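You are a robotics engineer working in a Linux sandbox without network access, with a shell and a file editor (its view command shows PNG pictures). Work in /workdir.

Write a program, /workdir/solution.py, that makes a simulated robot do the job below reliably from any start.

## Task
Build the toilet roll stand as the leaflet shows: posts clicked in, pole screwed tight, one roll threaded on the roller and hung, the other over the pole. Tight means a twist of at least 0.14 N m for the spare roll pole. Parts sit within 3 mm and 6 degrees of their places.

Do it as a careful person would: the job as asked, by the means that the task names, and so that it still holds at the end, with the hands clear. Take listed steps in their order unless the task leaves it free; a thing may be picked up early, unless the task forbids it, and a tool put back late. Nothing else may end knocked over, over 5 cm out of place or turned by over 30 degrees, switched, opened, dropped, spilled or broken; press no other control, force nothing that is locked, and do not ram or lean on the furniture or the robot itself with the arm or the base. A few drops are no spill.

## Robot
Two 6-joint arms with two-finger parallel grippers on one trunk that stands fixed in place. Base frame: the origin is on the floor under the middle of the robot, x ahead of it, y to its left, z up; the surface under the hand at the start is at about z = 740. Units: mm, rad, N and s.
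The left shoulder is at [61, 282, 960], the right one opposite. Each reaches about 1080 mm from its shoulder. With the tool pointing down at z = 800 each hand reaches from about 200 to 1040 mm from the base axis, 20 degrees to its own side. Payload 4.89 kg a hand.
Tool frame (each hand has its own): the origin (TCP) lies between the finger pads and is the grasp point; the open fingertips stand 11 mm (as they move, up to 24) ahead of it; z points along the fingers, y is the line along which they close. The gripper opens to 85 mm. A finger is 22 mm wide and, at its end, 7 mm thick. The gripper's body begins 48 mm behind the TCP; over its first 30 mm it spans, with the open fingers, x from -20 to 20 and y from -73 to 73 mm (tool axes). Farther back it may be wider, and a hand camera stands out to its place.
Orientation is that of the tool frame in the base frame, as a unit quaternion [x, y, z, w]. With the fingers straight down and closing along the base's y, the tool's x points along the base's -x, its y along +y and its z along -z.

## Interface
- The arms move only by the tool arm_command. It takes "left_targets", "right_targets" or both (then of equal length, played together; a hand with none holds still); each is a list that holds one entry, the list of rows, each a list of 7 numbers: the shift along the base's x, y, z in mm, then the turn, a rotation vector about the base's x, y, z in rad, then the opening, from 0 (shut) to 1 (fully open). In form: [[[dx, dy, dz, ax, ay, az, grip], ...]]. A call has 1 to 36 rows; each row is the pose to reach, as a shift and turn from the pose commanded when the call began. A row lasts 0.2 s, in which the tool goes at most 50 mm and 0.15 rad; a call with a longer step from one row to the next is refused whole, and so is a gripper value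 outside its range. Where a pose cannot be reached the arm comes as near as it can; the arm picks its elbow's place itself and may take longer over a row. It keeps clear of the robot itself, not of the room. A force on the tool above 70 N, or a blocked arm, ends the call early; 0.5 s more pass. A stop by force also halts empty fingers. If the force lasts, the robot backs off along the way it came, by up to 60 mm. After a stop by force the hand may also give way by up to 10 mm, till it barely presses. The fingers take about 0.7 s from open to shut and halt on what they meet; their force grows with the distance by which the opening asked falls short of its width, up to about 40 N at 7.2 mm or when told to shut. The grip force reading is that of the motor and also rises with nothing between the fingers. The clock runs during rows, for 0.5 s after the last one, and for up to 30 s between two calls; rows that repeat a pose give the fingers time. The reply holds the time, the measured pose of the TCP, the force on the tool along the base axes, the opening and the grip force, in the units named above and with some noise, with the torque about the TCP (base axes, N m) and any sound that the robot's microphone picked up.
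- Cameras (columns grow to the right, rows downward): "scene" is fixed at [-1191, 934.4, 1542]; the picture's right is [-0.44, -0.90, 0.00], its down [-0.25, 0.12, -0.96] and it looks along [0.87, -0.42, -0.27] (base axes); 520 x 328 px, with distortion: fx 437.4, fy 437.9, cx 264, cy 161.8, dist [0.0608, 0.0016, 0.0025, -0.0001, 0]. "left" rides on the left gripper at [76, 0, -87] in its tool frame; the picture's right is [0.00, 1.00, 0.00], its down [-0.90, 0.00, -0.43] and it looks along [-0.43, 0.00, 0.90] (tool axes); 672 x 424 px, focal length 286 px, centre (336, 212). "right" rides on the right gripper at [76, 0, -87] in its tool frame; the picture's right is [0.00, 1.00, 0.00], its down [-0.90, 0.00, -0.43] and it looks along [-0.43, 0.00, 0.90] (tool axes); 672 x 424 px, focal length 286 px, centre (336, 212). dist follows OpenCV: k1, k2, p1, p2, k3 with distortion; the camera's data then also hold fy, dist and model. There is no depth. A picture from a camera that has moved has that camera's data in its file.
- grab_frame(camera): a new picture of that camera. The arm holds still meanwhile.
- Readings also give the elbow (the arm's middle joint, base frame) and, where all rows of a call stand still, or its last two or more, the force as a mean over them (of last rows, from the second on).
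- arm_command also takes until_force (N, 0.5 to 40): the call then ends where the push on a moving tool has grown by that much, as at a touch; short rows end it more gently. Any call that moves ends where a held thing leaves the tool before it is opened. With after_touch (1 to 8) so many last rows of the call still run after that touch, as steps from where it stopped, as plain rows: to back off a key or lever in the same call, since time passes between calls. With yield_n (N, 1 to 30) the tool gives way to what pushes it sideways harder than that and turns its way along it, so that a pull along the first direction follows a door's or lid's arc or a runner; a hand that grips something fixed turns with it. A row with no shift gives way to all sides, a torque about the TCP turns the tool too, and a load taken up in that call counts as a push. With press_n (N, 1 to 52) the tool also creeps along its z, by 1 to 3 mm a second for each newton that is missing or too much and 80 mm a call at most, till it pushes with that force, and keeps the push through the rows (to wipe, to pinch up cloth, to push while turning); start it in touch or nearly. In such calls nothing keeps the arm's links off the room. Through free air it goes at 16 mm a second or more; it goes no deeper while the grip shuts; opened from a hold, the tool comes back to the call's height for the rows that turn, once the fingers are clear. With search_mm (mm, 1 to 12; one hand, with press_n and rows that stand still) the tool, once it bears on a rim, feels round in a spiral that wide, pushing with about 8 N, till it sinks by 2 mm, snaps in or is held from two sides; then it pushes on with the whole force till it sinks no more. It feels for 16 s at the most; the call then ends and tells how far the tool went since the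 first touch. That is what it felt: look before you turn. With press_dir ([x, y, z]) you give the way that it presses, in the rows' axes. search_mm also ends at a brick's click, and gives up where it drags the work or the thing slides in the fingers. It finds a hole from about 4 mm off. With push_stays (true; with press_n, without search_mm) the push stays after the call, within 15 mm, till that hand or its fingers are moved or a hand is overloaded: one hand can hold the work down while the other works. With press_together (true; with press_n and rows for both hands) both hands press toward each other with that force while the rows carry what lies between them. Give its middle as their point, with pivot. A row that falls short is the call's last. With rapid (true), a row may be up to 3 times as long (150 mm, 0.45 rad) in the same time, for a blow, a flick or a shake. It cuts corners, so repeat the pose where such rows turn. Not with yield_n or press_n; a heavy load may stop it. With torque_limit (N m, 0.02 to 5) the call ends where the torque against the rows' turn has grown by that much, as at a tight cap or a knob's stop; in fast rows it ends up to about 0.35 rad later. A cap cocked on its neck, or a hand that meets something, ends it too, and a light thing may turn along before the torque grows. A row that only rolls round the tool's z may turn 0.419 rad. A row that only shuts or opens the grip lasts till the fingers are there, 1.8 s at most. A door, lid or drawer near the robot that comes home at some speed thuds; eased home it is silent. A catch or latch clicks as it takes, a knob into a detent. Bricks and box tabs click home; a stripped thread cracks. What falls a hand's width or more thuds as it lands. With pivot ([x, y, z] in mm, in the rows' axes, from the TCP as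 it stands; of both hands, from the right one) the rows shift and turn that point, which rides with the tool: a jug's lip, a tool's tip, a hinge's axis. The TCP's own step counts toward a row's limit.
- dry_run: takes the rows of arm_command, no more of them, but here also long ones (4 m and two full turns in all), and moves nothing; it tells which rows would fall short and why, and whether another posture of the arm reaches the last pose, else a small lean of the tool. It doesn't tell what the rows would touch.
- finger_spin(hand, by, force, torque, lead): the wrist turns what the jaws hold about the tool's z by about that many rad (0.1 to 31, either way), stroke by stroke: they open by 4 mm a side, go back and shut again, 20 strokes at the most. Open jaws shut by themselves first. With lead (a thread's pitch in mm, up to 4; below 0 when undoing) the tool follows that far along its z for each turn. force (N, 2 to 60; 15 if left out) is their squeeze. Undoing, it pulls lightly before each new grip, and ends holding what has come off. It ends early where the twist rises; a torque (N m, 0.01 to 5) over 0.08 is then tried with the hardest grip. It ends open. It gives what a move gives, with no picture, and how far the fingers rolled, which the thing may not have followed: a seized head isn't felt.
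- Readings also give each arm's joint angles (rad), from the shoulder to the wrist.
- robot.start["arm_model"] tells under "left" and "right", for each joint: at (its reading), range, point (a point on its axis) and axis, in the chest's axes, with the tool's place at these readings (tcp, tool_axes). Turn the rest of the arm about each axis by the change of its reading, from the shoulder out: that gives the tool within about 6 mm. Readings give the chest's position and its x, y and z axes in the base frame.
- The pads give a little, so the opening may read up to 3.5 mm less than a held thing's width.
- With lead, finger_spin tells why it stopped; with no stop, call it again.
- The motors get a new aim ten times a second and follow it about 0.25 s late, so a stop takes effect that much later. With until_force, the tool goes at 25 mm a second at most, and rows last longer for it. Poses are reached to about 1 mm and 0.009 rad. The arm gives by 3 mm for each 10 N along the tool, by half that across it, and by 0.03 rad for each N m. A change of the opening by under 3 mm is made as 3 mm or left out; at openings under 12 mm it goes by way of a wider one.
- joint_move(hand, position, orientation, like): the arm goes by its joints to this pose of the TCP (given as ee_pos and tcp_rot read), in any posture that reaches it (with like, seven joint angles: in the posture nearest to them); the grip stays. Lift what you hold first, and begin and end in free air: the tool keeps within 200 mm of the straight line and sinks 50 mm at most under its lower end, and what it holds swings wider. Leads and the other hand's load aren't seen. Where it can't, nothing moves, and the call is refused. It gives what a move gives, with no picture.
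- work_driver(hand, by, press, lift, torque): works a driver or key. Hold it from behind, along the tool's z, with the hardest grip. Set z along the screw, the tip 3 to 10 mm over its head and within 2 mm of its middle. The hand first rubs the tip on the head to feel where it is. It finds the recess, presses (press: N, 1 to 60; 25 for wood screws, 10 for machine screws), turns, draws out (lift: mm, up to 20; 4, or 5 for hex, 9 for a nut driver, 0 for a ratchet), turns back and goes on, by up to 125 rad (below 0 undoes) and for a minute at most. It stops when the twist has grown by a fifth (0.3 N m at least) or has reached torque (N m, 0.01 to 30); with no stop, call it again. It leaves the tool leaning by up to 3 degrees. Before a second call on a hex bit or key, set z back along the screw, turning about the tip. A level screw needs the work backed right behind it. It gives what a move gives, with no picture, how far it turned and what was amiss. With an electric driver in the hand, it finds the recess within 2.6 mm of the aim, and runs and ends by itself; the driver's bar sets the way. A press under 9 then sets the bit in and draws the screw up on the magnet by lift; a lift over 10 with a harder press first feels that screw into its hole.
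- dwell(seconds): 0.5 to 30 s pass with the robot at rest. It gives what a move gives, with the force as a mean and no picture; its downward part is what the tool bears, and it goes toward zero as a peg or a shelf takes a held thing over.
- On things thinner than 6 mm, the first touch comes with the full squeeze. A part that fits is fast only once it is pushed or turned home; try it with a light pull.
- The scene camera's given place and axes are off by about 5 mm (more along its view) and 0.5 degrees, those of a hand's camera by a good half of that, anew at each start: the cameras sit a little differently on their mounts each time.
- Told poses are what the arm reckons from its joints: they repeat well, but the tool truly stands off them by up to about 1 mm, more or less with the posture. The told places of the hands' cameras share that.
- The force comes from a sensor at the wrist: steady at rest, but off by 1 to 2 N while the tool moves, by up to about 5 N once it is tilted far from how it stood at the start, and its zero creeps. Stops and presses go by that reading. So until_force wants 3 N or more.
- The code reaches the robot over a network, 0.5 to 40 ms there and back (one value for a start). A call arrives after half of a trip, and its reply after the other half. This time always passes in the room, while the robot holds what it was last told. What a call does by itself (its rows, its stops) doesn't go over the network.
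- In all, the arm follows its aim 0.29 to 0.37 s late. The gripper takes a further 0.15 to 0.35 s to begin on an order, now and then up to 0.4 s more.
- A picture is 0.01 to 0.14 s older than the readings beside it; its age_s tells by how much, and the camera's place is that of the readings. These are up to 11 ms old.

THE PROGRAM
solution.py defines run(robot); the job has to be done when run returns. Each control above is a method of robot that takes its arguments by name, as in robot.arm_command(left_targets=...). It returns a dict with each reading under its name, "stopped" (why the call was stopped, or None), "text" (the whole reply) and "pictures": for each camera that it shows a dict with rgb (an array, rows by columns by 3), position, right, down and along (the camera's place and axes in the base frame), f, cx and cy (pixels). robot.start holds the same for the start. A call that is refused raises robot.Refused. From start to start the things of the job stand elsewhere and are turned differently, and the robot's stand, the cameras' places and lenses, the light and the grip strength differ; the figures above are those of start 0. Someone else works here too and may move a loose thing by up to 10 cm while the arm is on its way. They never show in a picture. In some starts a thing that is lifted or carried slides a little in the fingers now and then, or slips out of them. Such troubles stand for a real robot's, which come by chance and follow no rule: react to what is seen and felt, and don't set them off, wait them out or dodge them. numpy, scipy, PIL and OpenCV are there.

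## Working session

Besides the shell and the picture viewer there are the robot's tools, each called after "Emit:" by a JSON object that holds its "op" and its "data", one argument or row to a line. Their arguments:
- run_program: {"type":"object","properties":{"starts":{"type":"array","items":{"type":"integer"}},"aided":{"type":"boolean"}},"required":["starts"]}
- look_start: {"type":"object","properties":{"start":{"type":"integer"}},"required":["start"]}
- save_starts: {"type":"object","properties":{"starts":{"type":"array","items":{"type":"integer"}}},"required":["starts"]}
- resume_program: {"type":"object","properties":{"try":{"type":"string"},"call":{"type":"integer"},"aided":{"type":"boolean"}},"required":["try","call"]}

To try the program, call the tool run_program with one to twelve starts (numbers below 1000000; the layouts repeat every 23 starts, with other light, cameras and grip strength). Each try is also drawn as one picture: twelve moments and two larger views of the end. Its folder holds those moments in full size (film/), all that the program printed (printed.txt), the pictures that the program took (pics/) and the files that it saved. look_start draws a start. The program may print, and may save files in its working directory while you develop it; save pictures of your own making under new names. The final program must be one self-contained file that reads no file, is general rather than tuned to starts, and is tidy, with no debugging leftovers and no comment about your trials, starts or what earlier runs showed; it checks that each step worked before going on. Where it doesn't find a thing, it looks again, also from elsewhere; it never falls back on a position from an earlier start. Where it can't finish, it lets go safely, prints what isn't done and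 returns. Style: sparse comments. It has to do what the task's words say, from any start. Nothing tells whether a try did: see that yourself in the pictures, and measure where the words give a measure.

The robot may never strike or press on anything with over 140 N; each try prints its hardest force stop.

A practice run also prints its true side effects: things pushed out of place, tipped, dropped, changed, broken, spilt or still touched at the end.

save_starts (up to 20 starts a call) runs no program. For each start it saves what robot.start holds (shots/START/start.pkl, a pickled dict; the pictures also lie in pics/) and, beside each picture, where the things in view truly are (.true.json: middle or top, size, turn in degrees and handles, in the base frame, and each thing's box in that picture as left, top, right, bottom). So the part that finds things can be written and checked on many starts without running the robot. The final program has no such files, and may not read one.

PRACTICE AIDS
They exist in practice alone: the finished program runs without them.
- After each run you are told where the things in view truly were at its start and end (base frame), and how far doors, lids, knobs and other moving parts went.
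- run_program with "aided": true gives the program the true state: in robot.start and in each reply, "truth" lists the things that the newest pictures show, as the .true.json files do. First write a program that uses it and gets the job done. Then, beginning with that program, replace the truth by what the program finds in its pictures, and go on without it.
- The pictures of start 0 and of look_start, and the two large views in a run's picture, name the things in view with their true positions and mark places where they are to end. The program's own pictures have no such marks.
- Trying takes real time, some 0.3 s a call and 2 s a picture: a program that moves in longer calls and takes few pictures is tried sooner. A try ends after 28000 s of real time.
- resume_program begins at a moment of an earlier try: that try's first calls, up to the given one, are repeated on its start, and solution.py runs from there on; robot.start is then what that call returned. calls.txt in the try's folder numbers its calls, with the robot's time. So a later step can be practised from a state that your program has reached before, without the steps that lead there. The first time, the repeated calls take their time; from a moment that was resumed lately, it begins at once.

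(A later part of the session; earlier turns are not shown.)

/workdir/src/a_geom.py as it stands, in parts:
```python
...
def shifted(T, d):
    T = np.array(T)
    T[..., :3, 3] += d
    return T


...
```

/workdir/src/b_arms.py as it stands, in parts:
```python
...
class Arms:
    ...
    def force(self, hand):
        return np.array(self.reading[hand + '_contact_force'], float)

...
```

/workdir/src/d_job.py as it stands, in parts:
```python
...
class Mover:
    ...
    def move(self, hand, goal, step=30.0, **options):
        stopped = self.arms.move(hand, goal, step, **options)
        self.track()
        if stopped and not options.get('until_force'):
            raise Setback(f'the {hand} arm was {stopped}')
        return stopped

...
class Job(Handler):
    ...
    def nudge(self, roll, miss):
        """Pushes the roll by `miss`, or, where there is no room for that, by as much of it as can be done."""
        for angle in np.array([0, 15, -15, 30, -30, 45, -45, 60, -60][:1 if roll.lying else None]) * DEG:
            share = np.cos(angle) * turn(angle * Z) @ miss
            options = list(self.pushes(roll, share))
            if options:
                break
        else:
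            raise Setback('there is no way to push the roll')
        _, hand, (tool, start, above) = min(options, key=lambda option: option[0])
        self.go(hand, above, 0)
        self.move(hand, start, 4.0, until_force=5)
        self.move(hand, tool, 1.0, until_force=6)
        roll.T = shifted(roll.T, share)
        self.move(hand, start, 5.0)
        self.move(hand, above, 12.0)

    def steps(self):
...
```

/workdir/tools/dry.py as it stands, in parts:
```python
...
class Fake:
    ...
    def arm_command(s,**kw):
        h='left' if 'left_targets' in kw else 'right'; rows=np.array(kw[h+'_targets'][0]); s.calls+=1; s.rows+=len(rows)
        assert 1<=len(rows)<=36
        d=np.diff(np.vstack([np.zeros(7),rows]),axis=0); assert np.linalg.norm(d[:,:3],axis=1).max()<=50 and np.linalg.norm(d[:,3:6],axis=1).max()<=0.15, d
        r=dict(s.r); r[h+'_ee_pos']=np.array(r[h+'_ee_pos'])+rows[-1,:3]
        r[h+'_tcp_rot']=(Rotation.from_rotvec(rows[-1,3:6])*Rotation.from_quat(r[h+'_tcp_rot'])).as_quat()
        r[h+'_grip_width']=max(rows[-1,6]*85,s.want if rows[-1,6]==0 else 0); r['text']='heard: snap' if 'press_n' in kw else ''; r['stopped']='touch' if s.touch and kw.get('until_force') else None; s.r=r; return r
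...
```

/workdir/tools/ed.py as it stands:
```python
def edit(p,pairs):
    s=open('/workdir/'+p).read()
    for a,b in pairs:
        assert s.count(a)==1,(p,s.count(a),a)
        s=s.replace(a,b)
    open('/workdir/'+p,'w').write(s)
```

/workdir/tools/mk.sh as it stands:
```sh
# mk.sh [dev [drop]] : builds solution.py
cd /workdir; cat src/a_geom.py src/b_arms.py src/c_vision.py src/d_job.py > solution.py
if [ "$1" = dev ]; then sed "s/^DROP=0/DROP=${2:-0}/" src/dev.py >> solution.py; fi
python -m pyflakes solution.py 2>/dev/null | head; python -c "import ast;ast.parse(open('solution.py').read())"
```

```bash
cd /workdir; ls runs/048_start304 runs/048_start304/film | head -40; ls runs/048_start304/pics | wc -l; grep -n -E "limit|left the tool" runs/048_start304/calls.txt | cut -c1-300; head -3 runs/048_start304/calls.txt | cut -c1-300; cat tools/res.py
```

```text
runs/048_start304:
calls.txt
film
film.png
pics
printed.txt
solution.py

runs/048_start304/film:
00_0s.png
01_47s.png
02_74s.png
03_142s.png
04_199s.png
05_279s.png
06_347s.png
07_483s.png
08_744s.png
09_972s.png
10_1077s.png
11_1260s.png
216
1 3.7 s arm_command
2 5.0 s arm_command
3 5.9 s arm_command
# res.py run view step [end]: dev build that resumes with the state saved at that view; prints the call number of that view
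import sys,glob,pickle,subprocess,numpy as np
run,n,step=sys.argv[1],int(sys.argv[2]),int(sys.argv[3]); end=int(sys.argv[4]) if len(sys.argv)>4 else None
p=pickle.load(open(glob.glob(f'/workdir/runs/{run}/{n:03d}*.pkl')[0],'rb'))
import os
st=dict(held=p.get('held') if os.environ.get('HELD') else [],hand=p['hand'],lost=[i for i,t in enumerate(p['things']) if str(i) in os.environ.get('LOST','').split()],step=step,end=end,table=[[float(x) for x in a] for a in p['table']],cams={h:[np.array(x).tolist() for x in c] for h,c in p['cams'].items()},things=[(k,T.tolist(),bool(f)) for k,T,f in p['things']])
subprocess.run(['bash','/workdir/tools/mk.sh','dev']+sys.argv[5:6])
s=open('/workdir/solution.py').read().replace('RESUME=None','RESUME='+repr(st)); open('/workdir/solution.py','w').write(s)
print([(i,k,T[:3,3].round().tolist()) for i,(k,T,f) in enumerate(p['things']) if not f])
print([l for l in open(f'/workdir/runs/{run}/calls.txt') if 'grab_frame' in l][n-1])
```

View /workdir/runs/048_start304/film.png

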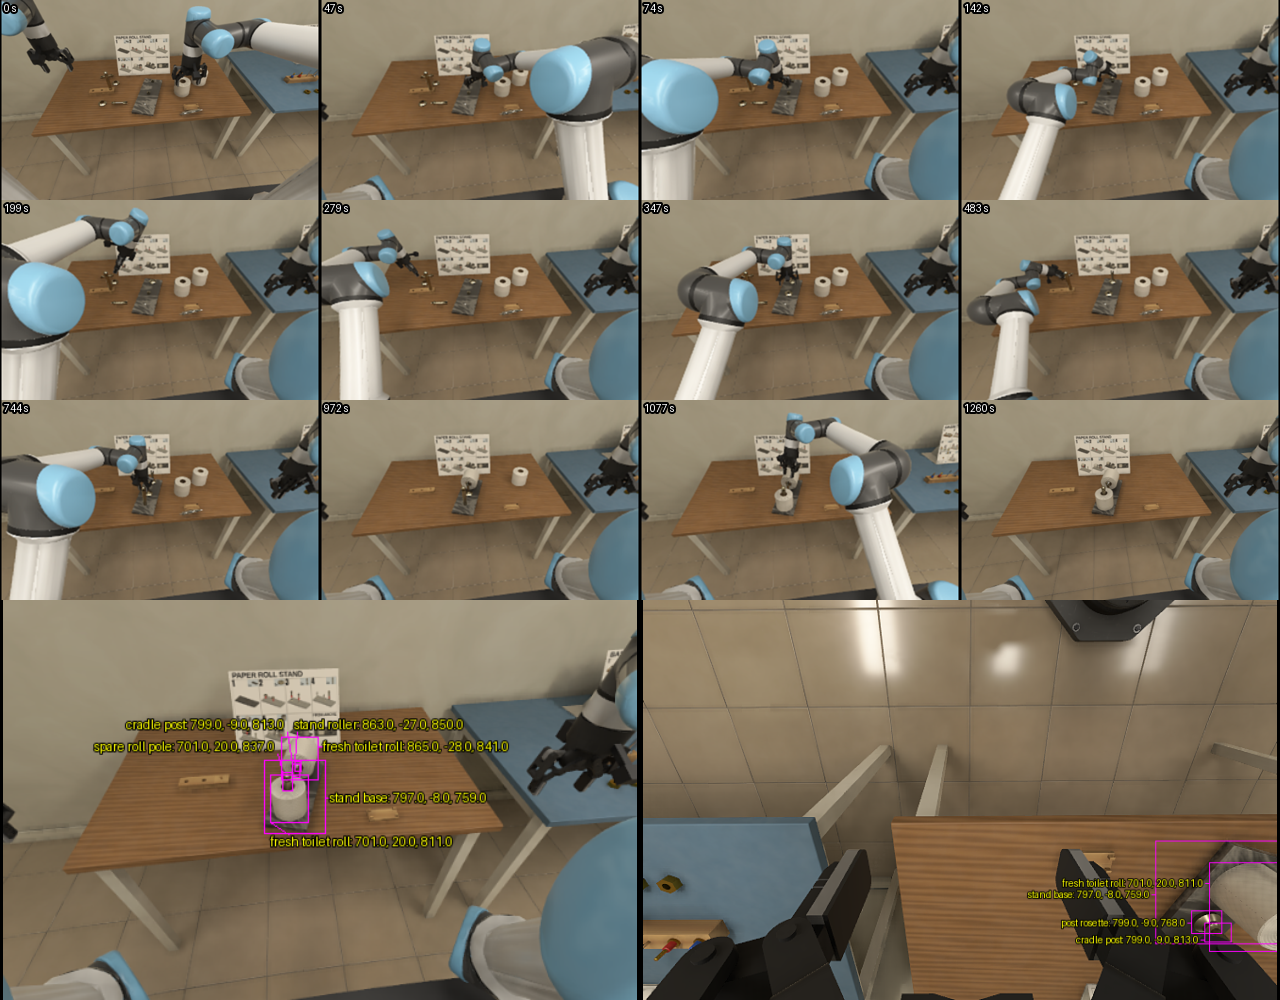

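```bash
cd /workdir && cp solution.py final_a.py && cat src/dev.py | head -80; bash tools/mk.sh dev; sed -n '380,557p' runs/048_start304/calls.txt | awk '{printf "%s:%s:%s ", $1,$2,substr($4,1,4)}'; ls runs/048_start304/pics | tail -70 | grep png | tr '\n' ' '
```

```text
import pickle, traceback
np.set_printoptions(precision=1, suppress=True, linewidth=170)
KIND={'stand base':'base','post rosette':'rosette','cradle post':'post','spare roll pole':'pole','stand roller':'roller','fresh toilet roll':'roll'}
DROP=0
RESUME=None
class Dev(Job):
    last=[]; count=0; tag=''; truth=[]; part=None; fuse=None; drops=0
    def note(s,t):
        with open('log.txt','a') as f: print(f"{s.arms.reading['time_s']:6.1f}",t,file=f)
    def report(s,why):
        s.note(f'SETBACK {why}'); print(f"{s.arms.reading['time_s']:.0f}",str(why)[:50])
    def look(s,hand):
        s.arms.stay(hand); s.track()
        r=s.arms.robot.grab_frame(camera=hand); p=r['pictures'][hand]; s.truth=r.get('truth') or []; s.count+=1
        s.last=s.truth+[t for t in s.last if t['name'] in('post rosette','cradle post') and t['centre'][2]>765][:40]
        part=s.part if s.part in s.things else None
        pickle.dump(dict(p,tag=s.tag,hand=hand,truth=s.truth,tool=s.arms.tool(hand),width=s.arms.width(hand),things=[(t.kind,t.T,t.fitted) for t in s.things],
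            cams={h:(c.mount,c.wood) for h,c in s.cameras.items()},table=s.table,
            part=s.things.index(part) if part else None,held=[s.things.index(t) for t in s.hold.parts] if s.hold else []),open(f'{s.count:03d}_{s.tag}_{part.kind if part else ""}.pkl','wb'))
        return View(p,s.arms.tool(hand),s.cameras[hand],s.arms.width(hand))
    def err(s,part):
        c=[t for t in s.truth if KIND.get(t['name'])==part.kind]
        if not c: return ''
        t=min(c,key=lambda t:np.linalg.norm(part.middle-t['centre'])); d=part.middle-t['centre']
        return f" err {d} yaw {t['yaw']} tilt {t['tilt']}"+(' BIGERR' if np.linalg.norm(d)>4 else '')
    def survey(s):
        s.tag='survey'; super().survey(); s.note(' '.join(f'{t.kind}{t.at}{t.support:.2f}' for t in s.things))
    def inspect(s,part):
        s.tag,s.part='inspect',part; old=part.middle; super().inspect(part)
        s.note(f'inspect #{s.count} {part.kind} {part.middle} ax {part.axis[2]:.2f} lean {part.leaning} moved {np.linalg.norm(part.middle-old):.1f}'+s.err(part))
    def sighted(s,thing,views,play,doubt=0.05):
        twin=Thing(thing.kind,thing.T); sup=fit([twin],views,[o for o in s.things if o is not thing],sliding(twin,play,0.1))
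        r=super().sighted(thing,views,play,doubt)
        if r is not None: twin.T=r
        s.note(f'   refit #{s.count} {thing.kind} x{len(views)} {sup:.2f} by {twin.at-thing.at}'+s.err(twin)+('' if r is not None else ' NOTSEEN')); return r
    def screw_pole(s):
        try: super().screw_pole()
        finally: s.note(f"   pole foot {s.all('pole')[0].at[2]-BASE_TOP:.1f}")
    def track(s):
        st=s.arms.reading['stopped']
        if st and 'as much as was asked' not in st and 'twist' not in st: s.note('STOP '+st)
        if 'reach' in s.arms.reading['text'] or 'heard' in s.arms.reading['text']: s.note([l for l in s.arms.reading['text'].split('\n') if 'reach' in l or 'heard' in l])
        super().track()
    def pick(s,part,plan):
        t=grip_pose(part.T,plan.grip); p=plan.goal@plan.grip.G; s.tag,s.part='confirm',part
        s.note(f"PICK {part.kind} {part.at} {plan.hand} tilt {np.degrees(np.arccos(min(1,-t[2,2]))):.0f}/{np.degrees(np.arccos(min(1,-p[2,2]))):.0f} tw {plan.grip.twist/DEG:.0f} -> {plan.goal[:3,3]}")
        r=super().pick(part,plan); s.tag='held'
        if r: s.note(f'   width {s.hold.width} for {plan.grip.width:.1f}')
        if r and DROP:
            if not s.drops: s.rng=np.random.default_rng(int(abs(s.base.at[1])*10)); s.drops=1
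            s.fuse=s.rng.uniform(1,9) if s.rng.random()<DROP and not getattr(part,'dropped',0) else None
        return r
    def move(s,hand,goal,step=30.0,**options):
        if s.hold and s.fuse is not None and not options.get('until_force'):
            poses=line(s.arms.tool(hand),goal,step,0.11,options.get('winding',0)); n=int(s.fuse/0.25)
            if len(poses)>n:
                s.fuse=None; s.arms.play(hand,poses[:n+1]); s.track(); part=next(iter(s.hold.parts)); part.dropped=1
                s.note(f'DROP {part.kind} at {part.middle}'); s.arms.fingers(hand,s.hold.width+25); s.arms.stay(hand,3)
                s.hold=s.hold._replace(width=999); s.track()
            s.fuse-=len(poses)*0.25+0.5
            s.fuse=max(s.fuse,0)
        return super().move(hand,goal,step,**options)
    def lower(s,part,*a,**k):
        s.fuse=None; r=super().lower(part,*a,**k); s.note(f'   lowered {part.kind} {r:.1f}'); return r
    def find_lean(s,part,T):
        a=s.hold.parts[part]; super().find_lean(part,T); b=s.hold.parts[part]
        s.note(f'   felt {b[:3,3]-a[:3,3]} {gap(a,b)[1]/DEG:.1f} deg'+s.err(part))
    def wiggle(s,part,*a):
        r=super().wiggle(part,*a); s.note(f'   wiggled {-r:.1f}'); return r
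    def nudge(s,roll,miss):
        s.note(f'NUDGE {miss}'); super().nudge(roll,miss)
    def steps(s):
        if not RESUME:
            yield from super().steps(); return
        st=RESUME; s.table=st['table']
        for h in SIDE: s.cameras[h].mount,s.cameras[h].wood=map(np.array,st['cams'][h]); s.arms.asked[h]=s.arms.width(h)
        for k,T,f in st['things']:
            t=Thing(k,np.array(T)); t.fitted=f; t.handled=k=='post'; s.things.append(t)
380:879.4:grab 381:884.3:arm_ 382:885.5:arm_ 383:887.6:arm_ 384:888.9:arm_ 385:889.9:arm_ 386:891.2:arm_ 387:892.9:arm_ 388:896.8:arm_ 389:898.2:arm_ 390:899.1:arm_ 391:899.1:grab 392:904.0:arm_ 393:904.9:arm_ 394:905.8:arm_ 395:905.8:grab 396:906.9:arm_ 397:907.8:arm_ 398:907.8:grab 399:912.7:arm_ 400:913.6:arm_ 401:914.5:arm_ 402:914.5:grab 403:920.6:arm_ 404:927.1:arm_ 405:927.9:arm_ 406:928.0:grab 407:935.5:arm_ 408:937.2:arm_ 409:943.8:arm_ 410:946.9:arm_ 411:951.0:arm_ 412:952.5:arm_ 413:953.9:arm_ 414:956.0:arm_ 415:957.9:arm_ 416:958.8:arm_ 417:958.8:grab 418:963.7:arm_ 419:964.6:arm_ 420:965.4:arm_ 421:965.5:grab 422:971.6:arm_ 423:977.9:arm_ 424:978.7:arm_ 425:978.8:grab 426:986.2:arm_ 427:991.4:arm_ 428:992.3:arm_ 429:992.3:grab 430:996.8:arm_ 431:997.7:arm_ 432:997.7:grab 433:1001.0:arm_ 434:1002.5:arm_ 435:1003.3:arm_ 436:1003.4:grab 437:1004.4:arm_ 438:1007.5:arm_ 439:1009.6:arm_ 440:1011.3:arm_ 441:1014.7:arm_ 442:1016.3:arm_ 443:1021.1:arm_ 444:1023.0:arm_ 445:1023.9:arm_ 446:1023.9:grab 447:1028.5:arm_ 448:1029.4:arm_ 449:1029.4:grab 450:1035.4:arm_ 451:1036.3:arm_ 452:1036.3:grab 453:1040.8:arm_ 454:1041.7:arm_ 455:1041.7:grab 456:1044.8:arm_ 457:1046.2:arm_ 458:1047.1:arm_ 459:1047.1:grab 460:1048.2:arm_ 461:1051.3:arm_ 462:1053.2:arm_ 463:1054.9:arm_ 464:1058.2:arm_ 465:1062.9:arm_ 466:1064.0:arm_ 467:1064.8:arm_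 468:1064.8:grab 469:1066.0:arm_ 470:1071.5:arm_ 471:1072.7:arm_ 472:1074.4:arm_ 473:1077.3:arm_ 474:1078.8:arm_ 475:1079.6:arm_ 476:1079.7:grab 477:1082.8:arm_ 478:1083.6:arm_ 479:1083.7:grab 480:1084.7:arm_ 481:1085.6:arm_ 482:1085.6:grab 483:1088.8:arm_ 484:1089.6:arm_ 485:1089.6:grab 486:1095.5:arm_ 487:1101.2:arm_ 488:1102.1:arm_ 489:1102.1:grab 490:1104.8:arm_ 491:1107.0:arm_ 492:1108.2:arm_ 493:1111.3:arm_ 494:1114.3:arm_ 495:1115.3:arm_ 496:1116.8:arm_ 497:1118.5:arm_ 498:1120.4:arm_ 499:1121.2:arm_ 500:1121.3:grab 501:1123.8:arm_ 502:1124.7:arm_ 503:1124.7:grab 504:1130.6:arm_ 505:1136.4:arm_ 506:1137.3:arm_ 507:1137.3:grab 508:1144.1:arm_ 509:1146.0:arm_ 510:1151.5:arm_ 511:1154.6:arm_ 512:1157.6:arm_ 513:1158.9:arm_ 514:1160.4:arm_ 515:1162.1:arm_ 516:1163.9:arm_ 517:1164.8:arm_ 518:1164.8:grab 519:1167.3:arm_ 520:1168.2:arm_ 521:1168.2:grab 522:1174.1:arm_ 523:1180.0:arm_ 524:1180.9:arm_ 525:1180.9:grab 526:1187.7:arm_ 527:1189.8:arm_ 528:1195.3:arm_ 529:1198.4:arm_ 530:1201.5:arm_ 531:1202.3:arm_ 532:1204.7:arm_ 533:1206.5:arm_ 534:1208.2:arm_ 535:1210.1:arm_ 536:1211.0:arm_ 537:1211.0:grab 538:1213.5:arm_ 539:1214.4:arm_ 540:1214.4:grab 541:1220.3:arm_ 542:1226.3:arm_ 543:1227.2:arm_ 544:1227.2:grab 545:1231.1:arm_ 546:1232.0:arm_ 547:1232.0:grab 548:1236.9:arm_ 549:1237.8:arm_ 550:1238.6:arm_ 551:1238.7:grab 552:1244.8:arm_ 553:1251.0:arm_ 554:1251.9:arm_ 555:1251.9:grab 556:1259.2:arm_ 557:1260.0:arm_ 427_right.png 438_right.png 442_right.png 445_right.png 449_right.png 454_left.png 465_right.png 469_right.png 474_left.png 478_right.png 481_right.png 485_right.png 496_right.png 499_right.png 502_right.png 505_right.png 509_right.png 518_right.png 527_right.png 530_right.png 533_right.png 536_right.png 540_left.png 551_left.png 554_left.png 559_right.png 570_left.png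 573_left.png 577_right.png 590_left.png 593_left.png 597_right.png 600_right.png 604_right.png 608_left.png 
```

Emit:
{"op": "run_program", "data": {
  "starts": [304]
}}

```text
start 304: the program ran to its end; ended at 1159 s after 498 calls; force stops 0; side effects: none; picture: runs/049_start304/film.png
truly, at the start (base frame, mm): stand base middle [797.0, -8.0, 759.0], turned 164.0 degrees; post rosette middle [761.0, 303.0, 748.0], turned 178.0 degrees; post rosette middle [967.0, 235.0, 748.0], turned 91.0 degrees; stand roller middle [609.0, -266.0, 751.0], turned 98.0 degrees; fresh toilet roll middle [812.0, -248.0, 791.0], turned 81.0 degrees; fresh toilet roll middle [914.0, -404.0, 791.0], turned -33.0 degrees; cradle post middle [745.0, 190.0, 751.0], turned -90.0 degrees; cradle post middle [1054.0, 309.0, 751.0], turned 91.0 degrees; spare roll pole middle [880.0, 260.0, 837.0], turned -90.0 degrees
truly, at the end (base frame, mm): stand base middle [797.0, -8.0, 759.0], turned 164.0 degrees; post rosette middle [929.0, -46.0, 768.0], turned 102.0 degrees; post rosette middle [799.0, -8.0, 768.0], turned -91.0 degrees; stand roller middle [863.0, -28.0, 850.0], turned 164.0 degrees; fresh toilet roll middle [865.0, -28.0, 841.0], turned -106.0 degrees; fresh toilet roll middle [700.0, 19.0, 811.0], turned -157.0 degrees; cradle post middle [930.0, -47.0, 813.0], turned 164.0 degrees; cradle post middle [799.0, -9.0, 813.0], turned 163.0 degrees; spare roll pole middle [701.0, 20.0, 837.0], turned 121.0 degrees
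310 the post slipped out of the fingers
The stand is built.
```

```bash
cd /workdir && cat > solution.py <<'E'
import numpy as np
from scipy.spatial.transform import Rotation as R
def run(robot):
    s=robot.start
    print(s['text'][:900]); print(R.from_quat(s['left_tcp_rot']).as_matrix().round(2))
    for c in ('left','scene'): robot.grab_frame(camera=c)
E
```

```text
(no output)
```

Emit:
{"op": "resume_program", "data": {
  "try": "048_start304",
  "call": 530
}}

```text
start 304: the program ran to its end; ended at 1202 s after 2 calls; force stops 0; side effects: none; picture: runs/050_start304/film.png
truly, at the start (base frame, mm): stand base middle [797.0, -8.0, 759.0], turned 164.0 degrees; post rosette middle [761.0, 303.0, 748.0], turned 178.0 degrees; post rosette middle [967.0, 235.0, 748.0], turned 91.0 degrees; stand roller middle [609.0, -266.0, 751.0], turned 98.0 degrees; fresh toilet roll middle [812.0, -248.0, 791.0], turned 81.0 degrees; fresh toilet roll middle [914.0, -404.0, 791.0], turned -33.0 degrees; cradle post middle [745.0, 190.0, 751.0], turned -90.0 degrees; cradle post middle [1054.0, 309.0, 751.0], turned 91.0 degrees; spare roll pole middle [880.0, 260.0, 837.0], turned -90.0 degrees
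truly, at the end (base frame, mm): stand base middle [797.0, -8.0, 759.0], turned 164.0 degrees; post rosette middle [799.0, -9.0, 768.0], turned -105.0 degrees; stand roller middle [863.0, -27.0, 850.0], turned 164.0 degrees; fresh toilet roll middle [865.0, -28.0, 841.0], turned -106.0 degrees; fresh toilet roll middle [701.0, 20.0, 811.0], turned -159.0 degrees; cradle post middle [799.0, -9.0, 813.0], turned 163.0 degrees; spare roll pole middle [701.0, 20.0, 837.0], turned 121.0 degrees
time_s: 1201.5
left_ee_pos: [638.2, 40.6, 847.6]
left_tcp_rot: [0.153, 0.988, 0.0, 0.002]
left_contact_force: [-0.1, 0.2, 2.3]
left_wrist_torque: [-0.03, -0.03, 0.02]
left_grip_width: 0.0
left_grip_force: 39.4
left_joint angles: [0.386, 0.628, 0.0, 1.524, 2.155, 1.571, 0.079]
left_elbow: [288.9, 320.0, 1304.2]
right_ee_pos: [399.7, -519.5, 1080.4]
right_tcp_rot: [-0.002, 1.0, -0.001, 0.001]
right_contact_force: [0.0, -0.6, -0.2]
right_wrist_torque: [0.08, -0.03, -0.03]
right_grip_width: 85.0
right_grip_force: 0.0
right_joint angles: [-0.672, -0.393, 0.0, 2.042, 1.651, 1.573, -0.674]
right_elbow: [-63.0, -313.0, 1353.0]
left joints allow a turn about the tool's z of: [3.142, -2.967]
chest position: [-0.2, -0.1, 960.0]
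chest axes: [[1.0, 0.0, 0.0003], [0.0, 1.0, 0.0], [-0.0003, 0.0, 1.0]]
head pan, tilt: [-0.115, 0.78]
[[-0.95  0.3   0.  ]
 [ 0.3   0.95 -0.  ]
 [-0.    0.   -1.  ]]
```

Emit:
{"op": "resume_program", "data": {
  "try": "048_start304",
  "call": 531
}}

```text
start 304: the program ran to its end; ended at 1202 s after 2 calls; force stops 1, the hardest at 70 N; side effects: none; picture: runs/051_start304/film.png
truly, at the start (base frame, mm): stand base middle [797.0, -8.0, 759.0], turned 164.0 degrees; post rosette middle [761.0, 303.0, 748.0], turned 178.0 degrees; post rosette middle [967.0, 235.0, 748.0], turned 91.0 degrees; stand roller middle [609.0, -266.0, 751.0], turned 98.0 degrees; fresh toilet roll middle [812.0, -248.0, 791.0], turned 81.0 degrees; fresh toilet roll middle [914.0, -404.0, 791.0], turned -33.0 degrees; cradle post middle [745.0, 190.0, 751.0], turned -90.0 degrees; cradle post middle [1054.0, 309.0, 751.0], turned 91.0 degrees; spare roll pole middle [880.0, 260.0, 837.0], turned -90.0 degrees
truly, at the end (base frame, mm): stand base middle [797.0, -8.0, 759.0], turned 164.0 degrees; post rosette middle [799.0, -9.0, 768.0], turned -105.0 degrees; stand roller middle [863.0, -27.0, 850.0], turned 164.0 degrees; fresh toilet roll middle [865.0, -28.0, 841.0], turned -106.0 degrees; fresh toilet roll middle [701.0, 20.0, 811.0], turned -159.0 degrees; cradle post middle [799.0, -9.0, 813.0], turned 163.0 degrees; spare roll pole middle [701.0, 20.0, 837.0], turned 121.0 degrees
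time_s: 1202.3
left_ee_pos: [637.6, 41.0, 846.6]
left_tcp_rot: [0.153, 0.988, 0.0, 0.002]
left_contact_force: [-0.8, -0.9, 0.6]
left_wrist_torque: [0.11, -0.09, 0.01]
left_grip_width: 7.0
left_grip_force: 0.0
left_joint angles: [0.386, 0.628, 0.0, 1.527, 2.159, 1.571, 0.079]
left_elbow: [288.9, 320.0, 1304.2]
right_ee_pos: [399.9, -519.5, 1080.3]
right_tcp_rot: [-0.002, 1.0, -0.001, 0.0]
right_contact_force: [-0.1, -0.6, -0.3]
right_wrist_torque: [0.06, -0.05, -0.02]
right_grip_width: 85.0
right_grip_force: 0.0
right_joint angles: [-0.672, -0.393, 0.0, 2.042, 1.651, 1.573, -0.674]
right_elbow: [-63.0, -313.0, 1353.0]
left joints allow a turn about the tool's z of: [3.142, -2.967]
chest position: [0.0, -0.1, 960.0]
chest axes: [[1.0, 0.0, 0.0001], [0.0, 1.0, 0.0], [-0.0001, 0.0, 1.0]]
head pan, tilt: [-0.115, 0.78]
stops so far: 1, the hardest at 70 N
stopped in row 2 (left hand): the for
[[-0.95  0.3   0.  ]
 [ 0.3   0.95 -0.  ]
 [-0.    0.   -1.  ]]
```

Emit:
{"op": "resume_program", "data": {
  "try": "048_start304",
  "call": 532
}}

```text
start 304: the program ran to its end; ended at 1205 s after 2 calls; force stops 1, the hardest at 70 N; side effects: none; picture: runs/052_start304/film.png
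truly, at the start (base frame, mm): stand base middle [797.0, -8.0, 759.0], turned 164.0 degrees; post rosette middle [761.0, 303.0, 748.0], turned 178.0 degrees; post rosette middle [967.0, 235.0, 748.0], turned 91.0 degrees; stand roller middle [609.0, -266.0, 751.0], turned 98.0 degrees; fresh toilet roll middle [812.0, -248.0, 791.0], turned 81.0 degrees; fresh toilet roll middle [914.0, -404.0, 791.0], turned -33.0 degrees; cradle post middle [745.0, 190.0, 751.0], turned -90.0 degrees; cradle post middle [1054.0, 309.0, 751.0], turned 91.0 degrees; spare roll pole middle [880.0, 260.0, 837.0], turned -90.0 degrees
truly, at the end (base frame, mm): stand base middle [797.0, -8.0, 759.0], turned 164.0 degrees; post rosette middle [799.0, -9.0, 768.0], turned -105.0 degrees; stand roller middle [863.0, -27.0, 850.0], turned 164.0 degrees; fresh toilet roll middle [865.0, -28.0, 841.0], turned -106.0 degrees; fresh toilet roll middle [701.0, 20.0, 811.0], turned -159.0 degrees; cradle post middle [799.0, -9.0, 813.0], turned 163.0 degrees; spare roll pole middle [701.0, 20.0, 837.0], turned 121.0 degrees
time_s: 1204.7
left_ee_pos: [637.8, 40.9, 847.7]
left_tcp_rot: [0.153, 0.988, 0.0, 0.003]
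left_contact_force: [-0.3, -0.8, 0.4]
left_mean force: [-0.58, -0.92, 0.51]
left_wrist_torque: [0.09, -0.04, 0.02]
left_grip_width: 35.5
left_grip_force: 0.1
left_joint angles: [0.386, 0.627, 0.0, 1.525, 2.155, 1.571, 0.079]
left_elbow: [287.8, 320.0, 1304.1]
right_ee_pos: [400.2, -519.6, 1080.2]
right_tcp_rot: [-0.002, 1.0, -0.001, 0.0]
right_contact_force: [-0.1, -0.7, -0.4]
right_mean force: [-0.01, -0.62, -0.35]
right_wrist_torque: [0.08, -0.05, -0.02]
right_grip_width: 85.0
right_grip_force: 0.1
right_joint angles: [-0.672, -0.393, 0.0, 2.042, 1.651, 1.573, -0.674]
right_elbow: [-62.9, -313.1, 1353.0]
left joints allow a turn about the tool's z of: [3.142, -2.967]
chest position: [0.1, -0.1, 960.0]
chest axes: [[1.0, 0.0, 0.0], [0.0, 1.0, 0.0], [0.0, 0.0, 1.0]]
head pan, tilt: [-0.115, 0.78]
st
[[-0.95  0.3   0.01]
 [ 0.3   0.95 -0.  ]
 [-0.01  0.   -1.  ]]
```

```bash
cd /workdir && cat src/b_arms.py; sed -n 1,75p src/a_geom.py
```

```text
# ---------------------------------------------------------------- driving the arms

class Arms:
    def __init__(self, robot):
        self.robot, self.reading = robot, robot.start
        self.asked = {hand: 85.0 for hand in SIDE}
        self.heard = ''

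    def tool(self, hand):
        return pose(self.reading[hand + '_ee_pos'], Rotation.from_quat(self.reading[hand + '_tcp_rot']).as_matrix())

    def width(self, hand):
        return float(np.clip(self.reading[hand + '_grip_width'], 0, 85))

    def force(self, hand):
        return np.array(self.reading[hand + '_contact_force'], float)

    def call(self, name, **arguments):
        try:
            self.reading = getattr(self.robot, name)(**arguments)
        except self.robot.Refused as refusal:
            raise Setback(f'a move was refused ({refusal})')
        self.heard += ' '.join(row for row in self.reading['text'].split('\n') if row.startswith('heard'))
        return self.reading['stopped']

    def play(self, hand, poses, **options):
        """Goes through the poses; returns why it stopped early, if it did."""
        while len(poses):
            now = self.tool(hand)
            poses = np.concatenate([line(now, poses[0], 46, 0.135), poses[1:]])
            turns = rotvec(poses[:35, :3, :3] @ now[:3, :3].T)
            count = int(np.argmax(np.r_[np.linalg.norm(turns, axis=1) > 2.3, True]))
            rows = np.c_[poses[:count, :3, 3] - now[:3, 3], turns[:count], np.full(count, self.asked[hand] / 85)]
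            poses = poses[count:]
            stopped = self.call('arm_command', **{hand + '_targets': [rows.tolist()]}, **options)
            if stopped:
                return stopped
        return None

    def move(self, hand, goal, step=30.0, winding=0.0, **options):
        return self.play(hand, line(self.tool(hand), goal, step, 0.11, winding), **options)

    def shift(self, hand, way, step=30.0, **options):
        return self.move(hand, shifted(self.tool(hand), way), step, **options)

    def stay(self, hand, rows=1, **options):
        return self.play(hand, np.tile(self.tool(hand), (rows, 1, 1)), **options)

    def fingers(self, hand, opening):
        opening = min(opening, 85.0)
        if opening != self.asked[hand]:
            self.asked[hand] = opening
            self.stay(hand)
        return self.width(hand)
"""Builds the toilet roll stand: rosettes, posts, pole, hung roll, spare roll. Units: mm, rad, N."""
import functools
import itertools
from collections import namedtuple

import cv2
import numpy as np
from scipy import ndimage
from scipy.spatial.transform import Rotation

X, Y, Z = np.eye(3)
DEG = np.pi / 180
TABLE = 740.0
SIDE = {'left': 1.0, 'right': -1.0}


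class Setback(Exception):
    """A step did not work out and may be tried again."""


# ---------------------------------------------------------------- poses

def unit(v):
    return v / np.maximum(np.linalg.norm(v, axis=-1, keepdims=True), 1e-9)


def heading(angle):
    return np.array([np.cos(angle), np.sin(angle), 0.0])


def bearing(v):
    return np.arctan2(v[1], v[0])


def turn(rotvec):
    return Rotation.from_rotvec(rotvec).as_matrix()


def rotvec(R):
    return Rotation.from_matrix(R).as_rotvec()


def frame(z, x):
    z = unit(z)
    x = unit(x - z * (x @ z))
    return np.c_[x, np.cross(z, x), z]


def pose(p=(0, 0, 0), R=np.eye(3)):
    T = np.eye(4)
    T[:3, :3], T[:3, 3] = R, p
    return T


def shifted(T, d):
    T = np.array(T)
    T[..., :3, 3] += d
    return T


def backed(T, distance):
    return shifted(T, -distance * T[..., :3, 2])


def turned(T, rv, about):
    return shifted(pose(R=turn(rv)) @ shifted(T, -about), about)


def to_world(T, points):
    return points @ np.swapaxes(T[..., :3, :3], -1, -2) + T[..., None, :3, 3]


def to_local(T, points):
    return (points - T[:3, 3]) @ T[:3, :3]
```

```bash
cd /workdir && cat > solution.py <<'E'
import numpy as np
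def run(robot):
    for i in range(6):
        r=robot.arm_command(left_targets=[[[-0.95,0.3,0,0,0,0,0]]])
        print(r['left_ee_pos'],r['left_contact_force'],r['left_wrist_torque'],r['left_grip_width'],r['stopped'])
E
python - <<'E'
import cv2,glob
fs=sorted(glob.glob('/workdir/runs/050_start304/pics/*.png'));print(fs[-3:])
E
```

```text
['/workdir/runs/050_start304/pics/585_left.png', '/workdir/runs/050_start304/pics/586_scene.png']
```

Emit:
{"op": "resume_program", "data": {
  "try": "048_start304",
  "call": 530
}}

```text
start 304: the program ran to its end; ended at 1208 s after 6 calls; force stops 1, the hardest at 70 N; side effects: none; picture: runs/053_start304/film.png
truly, at the start (base frame, mm): stand base middle [797.0, -8.0, 759.0], turned 164.0 degrees; post rosette middle [761.0, 303.0, 748.0], turned 178.0 degrees; post rosette middle [967.0, 235.0, 748.0], turned 91.0 degrees; stand roller middle [609.0, -266.0, 751.0], turned 98.0 degrees; fresh toilet roll middle [812.0, -248.0, 791.0], turned 81.0 degrees; fresh toilet roll middle [914.0, -404.0, 791.0], turned -33.0 degrees; cradle post middle [745.0, 190.0, 751.0], turned -90.0 degrees; cradle post middle [1054.0, 309.0, 751.0], turned 91.0 degrees; spare roll pole middle [880.0, 260.0, 837.0], turned -90.0 degrees
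truly, at the end (base frame, mm): stand base middle [797.0, -8.0, 759.0], turned 164.0 degrees; post rosette middle [799.0, -9.0, 768.0], turned -105.0 degrees; stand roller middle [863.0, -27.0, 850.0], turned 164.0 degrees; fresh toilet roll middle [865.0, -28.0, 841.0], turned -106.0 degrees; fresh toilet roll middle [701.0, 20.0, 811.0], turned -159.0 degrees; cradle post middle [799.0, -9.0, 813.0], turned 163.0 degrees
[637.4, 41.0, 846.3] [-0.5, -1.0, 0.7] [0.12, -0.04, 0.01] 7.0 stopped in row 1 (left hand): the force on the tool passed its limit at 70 N (the readings are from after the stop); the commanded pose is now the measured one
[636.7, 40.8, 847.8] [0.1, -0.2, 0.3] [0.01, 0.03, 0.01] 0.0 None
[636.6, 40.7, 847.8] [0.2, -0.2, 0.5] [0.01, 0.05, 0.01] 0.0 None
[635.4, 41.0, 847.9] [0.6, 0.1, 0.6] [-0.01, 0.1, 0.01] 0.0 None
[634.6, 42.1, 848.1] [0.7, -0.4, 0.2] [0.05, 0.11, 0.0] 0.0 None
[633.5, 42.3, 848.0] [0.9, -0.4, -0.2] [0.05, 0.13, 0.02] 0.0 None
```

```bash
cd /workdir && python - <<'E'
import cv2,numpy as np
a=cv2.imread('runs/050_start304/pics/585_left.png'); b=cv2.imread('runs/050_start304/film/'+sorted(__import__('os').listdir('runs/050_start304/film'))[-1])
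print(a.shape,b.shape)
b=cv2.resize(b,(int(b.shape[1]*424/b.shape[0]),424)); cv2.imwrite('v/a.png',np.hstack([a,b]))
E
```

```text
(424, 672, 3) (400, 640, 3)
```

View /workdir/v/a.png

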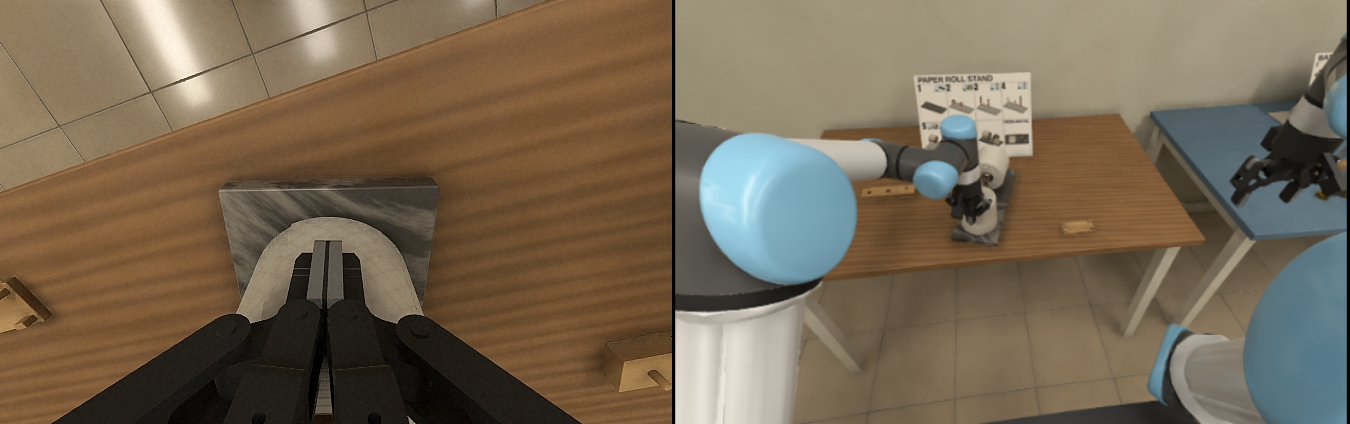

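```bash
cd /workdir && cat > solution.py <<'E'
import numpy as np
def run(robot):
    r=robot.start; w=np.array([0.95,-0.3,0]); s=np.array([0.3,0.95,0]); p0=np.array([638.2,40.6,847.6])
    def go(p,g,step=1.0,**k):
        nonlocal r
        d=p-np.array(r['left_ee_pos']); n=max(1,int(np.ceil(np.linalg.norm(d)/step)))
        r=robot.arm_command(left_targets=[[[*(d*(i+1)/n),0,0,0,g] for i in range(n)]],**k); return r['stopped']
    depth=0
    for g in (0,13/85,0,13/85):
        out=[]
        go(p0+(depth-4)*w,g,5); go(p0+(depth-4)*w,g,5)
        for i in range(12):
            depth+=0.12; side=(i%4-1.5)*0.5
            a=go(p0+depth*w+side*s+(0.4*w if g else 0),g,until_force=6); f=np.round(r['left_contact_force'],0)
            b=go(p0+(depth-4)*w,g,5)
            out.append(('A' if a else '')+('B' if b else '')+str(int(np.abs(f).max())))
        print(g,out)
E
```

```text
(no output)
```

Emit:
{"op": "resume_program", "data": {
  "try": "048_start304",
  "call": 529
}}

```text
start 304: the program ran to its end; ended at 1326 s after 104 calls; force stops 0; side effects: none; picture: runs/054_start304/film.png
truly, at the start (base frame, mm): stand base middle [797.0, -8.0, 759.0], turned 164.0 degrees; post rosette middle [761.0, 303.0, 748.0], turned 178.0 degrees; post rosette middle [967.0, 235.0, 748.0], turned 91.0 degrees; stand roller middle [609.0, -266.0, 751.0], turned 98.0 degrees; fresh toilet roll middle [812.0, -248.0, 791.0], turned 81.0 degrees; fresh toilet roll middle [914.0, -404.0, 791.0], turned -33.0 degrees; cradle post middle [745.0, 190.0, 751.0], turned -90.0 degrees; cradle post middle [1054.0, 309.0, 751.0], turned 91.0 degrees; spare roll pole middle [880.0, 260.0, 837.0], turned -90.0 degrees
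truly, at the end (base frame, mm): stand base middle [797.0, -8.0, 759.0], turned 164.0 degrees; post rosette middle [930.0, -47.0, 768.0], turned 101.0 degrees; post rosette middle [799.0, -9.0, 768.0], turned -105.0 degrees; stand roller middle [863.0, -27.0, 850.0], turned 164.0 degrees; fresh toilet roll middle [865.0, -28.0, 841.0], turned -106.0 degrees; fresh toilet roll middle [706.0, 18.0, 811.0], turned -159.0 degrees; cradle post middle [930.0, -47.0, 813.0], turned 164.0 degrees; cradle post middle [799.0, -9.0, 813.0], turned 163.0 degrees; spare roll pole middle [701.0, 20.0, 837.0], turned 121.0 degrees
0 ['1', '1', '0', '1', '0', '0', '1', '1', '0', '0', '0', '1']
0.15294117647058825 ['0', '1', '0', '0', '1', '0', '1', '1', '1', '0', '1', '0']
0 ['0', '0', '1', '1', '1', '1', '1', '1', '1', '1', '1', '1']
0.15294117647058825 ['1', '1', '0', '0', '1', '1', '1', '1', '0', '0', '1', '0']
```

```bash
cd /workdir && python - <<'E'
import sys; sys.path.insert(0,'tools')
from ed import edit
edit('src/d_job.py',[
("""        self.move(hand, start, 4.0, until_force=5)
        self.move(hand, tool, 1.0, until_force=6)
        roll.T = shifted(roll.T, share)
        self.move(hand, start, 5.0)
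        self.move(hand, above, 12.0)
""","""        if not self.move(hand, start, 4.0, until_force=5):
            self.move(hand, tool, 1.0, until_force=6)
            roll.T = shifted(roll.T, share)
            self.move(hand, start, 5.0)
        self.move(hand, above, 12.0)
"""),
])
E
bash tools/mk.sh; awk 'length>120' solution.py; md5sum solution.py; cp solution.py final_b.py; diff final_a.py solution.py; grep -n "#" solution.py | grep -v -- "-------"; grep -n "def force" -A2 solution.py; grep -c "\.force(" solution.py; python - <<'E'
import ast,re
s=open('/workdir/solution.py').read(); t=ast.parse(s)
names=[n.name for n in ast.walk(t) if isinstance(n,(ast.FunctionDef,ast.ClassDef))]+[x.id for n in t.body if isinstance(n,ast.Assign) for tg in n.targets for x in ast.walk(tg) if isinstance(x,ast.Name)]
print('used once only:',[n for n in set(names) if len(re.findall(r'\b'+n+r'\b',s))<2])
E
```

```text
3912ca49870360f97f0f759f2b7cc4f3  solution.py
1917,1920c1917,1920
<         self.move(hand, start, 4.0, until_force=5)
<         self.move(hand, tool, 1.0, until_force=6)
<         roll.T = shifted(roll.T, share)
<         self.move(hand, start, 5.0)
---
>         if not self.move(hand, start, 4.0, until_force=5):
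>             self.move(hand, tool, 1.0, until_force=6)
>             roll.T = shifted(roll.T, share)
>             self.move(hand, start, 5.0)
226:# Each part's z is its axis; the base's x points to its stud.
456:# G: the tool in the part's frame once shut. twist: how far shutting turns the part about the vertical.
1037:# parts: each held thing with its pose in the tool frame. origin: the pose that the first of them was taken from.
1041:# Where fingertips can catch a low part: the place along its axis, its radius there, and in how many directions.
1805:                # Fingertips that catch in the core as they open come free when they narrow again.
619:    def force(self, hand):
620-        return np.array(self.reading[hand + '_contact_force'], float)
621-
0
used once only: ['run']
```

```bash
cd /workdir && python - <<'E'
import sys; sys.path.insert(0,'tools')
from ed import edit
edit('src/b_arms.py',[("""    def force(self, hand):
        return np.array(self.reading[hand + '_contact_force'], float)

""","")])
E
bash tools/mk.sh; python - <<'E'
import ast,re
s=open('/workdir/solution.py').read(); t=ast.parse(s)
meth=[f.name for c in ast.walk(t) if isinstance(c,ast.ClassDef) for f in c.body if isinstance(f,ast.FunctionDef) and not f.name.startswith('__')]
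print('unused methods:',[m for m in set(meth) if not re.search(r'\.'+m+r'\b',s)])
E
md5sum solution.py; cp solution.py final_b.py; OMP_NUM_THREADS=1 timeout 200 python3 tools/dry.py 0 12 | cut -c1-120 | grep -v CLOSE
```

```text
unused methods: []
fc88e79938ccc217185a8a09fcca4f50  solution.py
The stand is built.
0 11s HIGH-post[923.  48. 975.] post:l40/37tw15(2.6)>[792. 432.] roll:r36/54(0.8)>[ 825. -405.] HIGH-roll[ 691.   19. 10
The stand is built.
12 11s DRAG 43 [-1.   0.1 -0. ] roll:r36/54(1.2)>[ 795. -515.] HIGH-roll[ 905. -388. 1060.] HIGH-roll[ 859. -162. 1060.]
```

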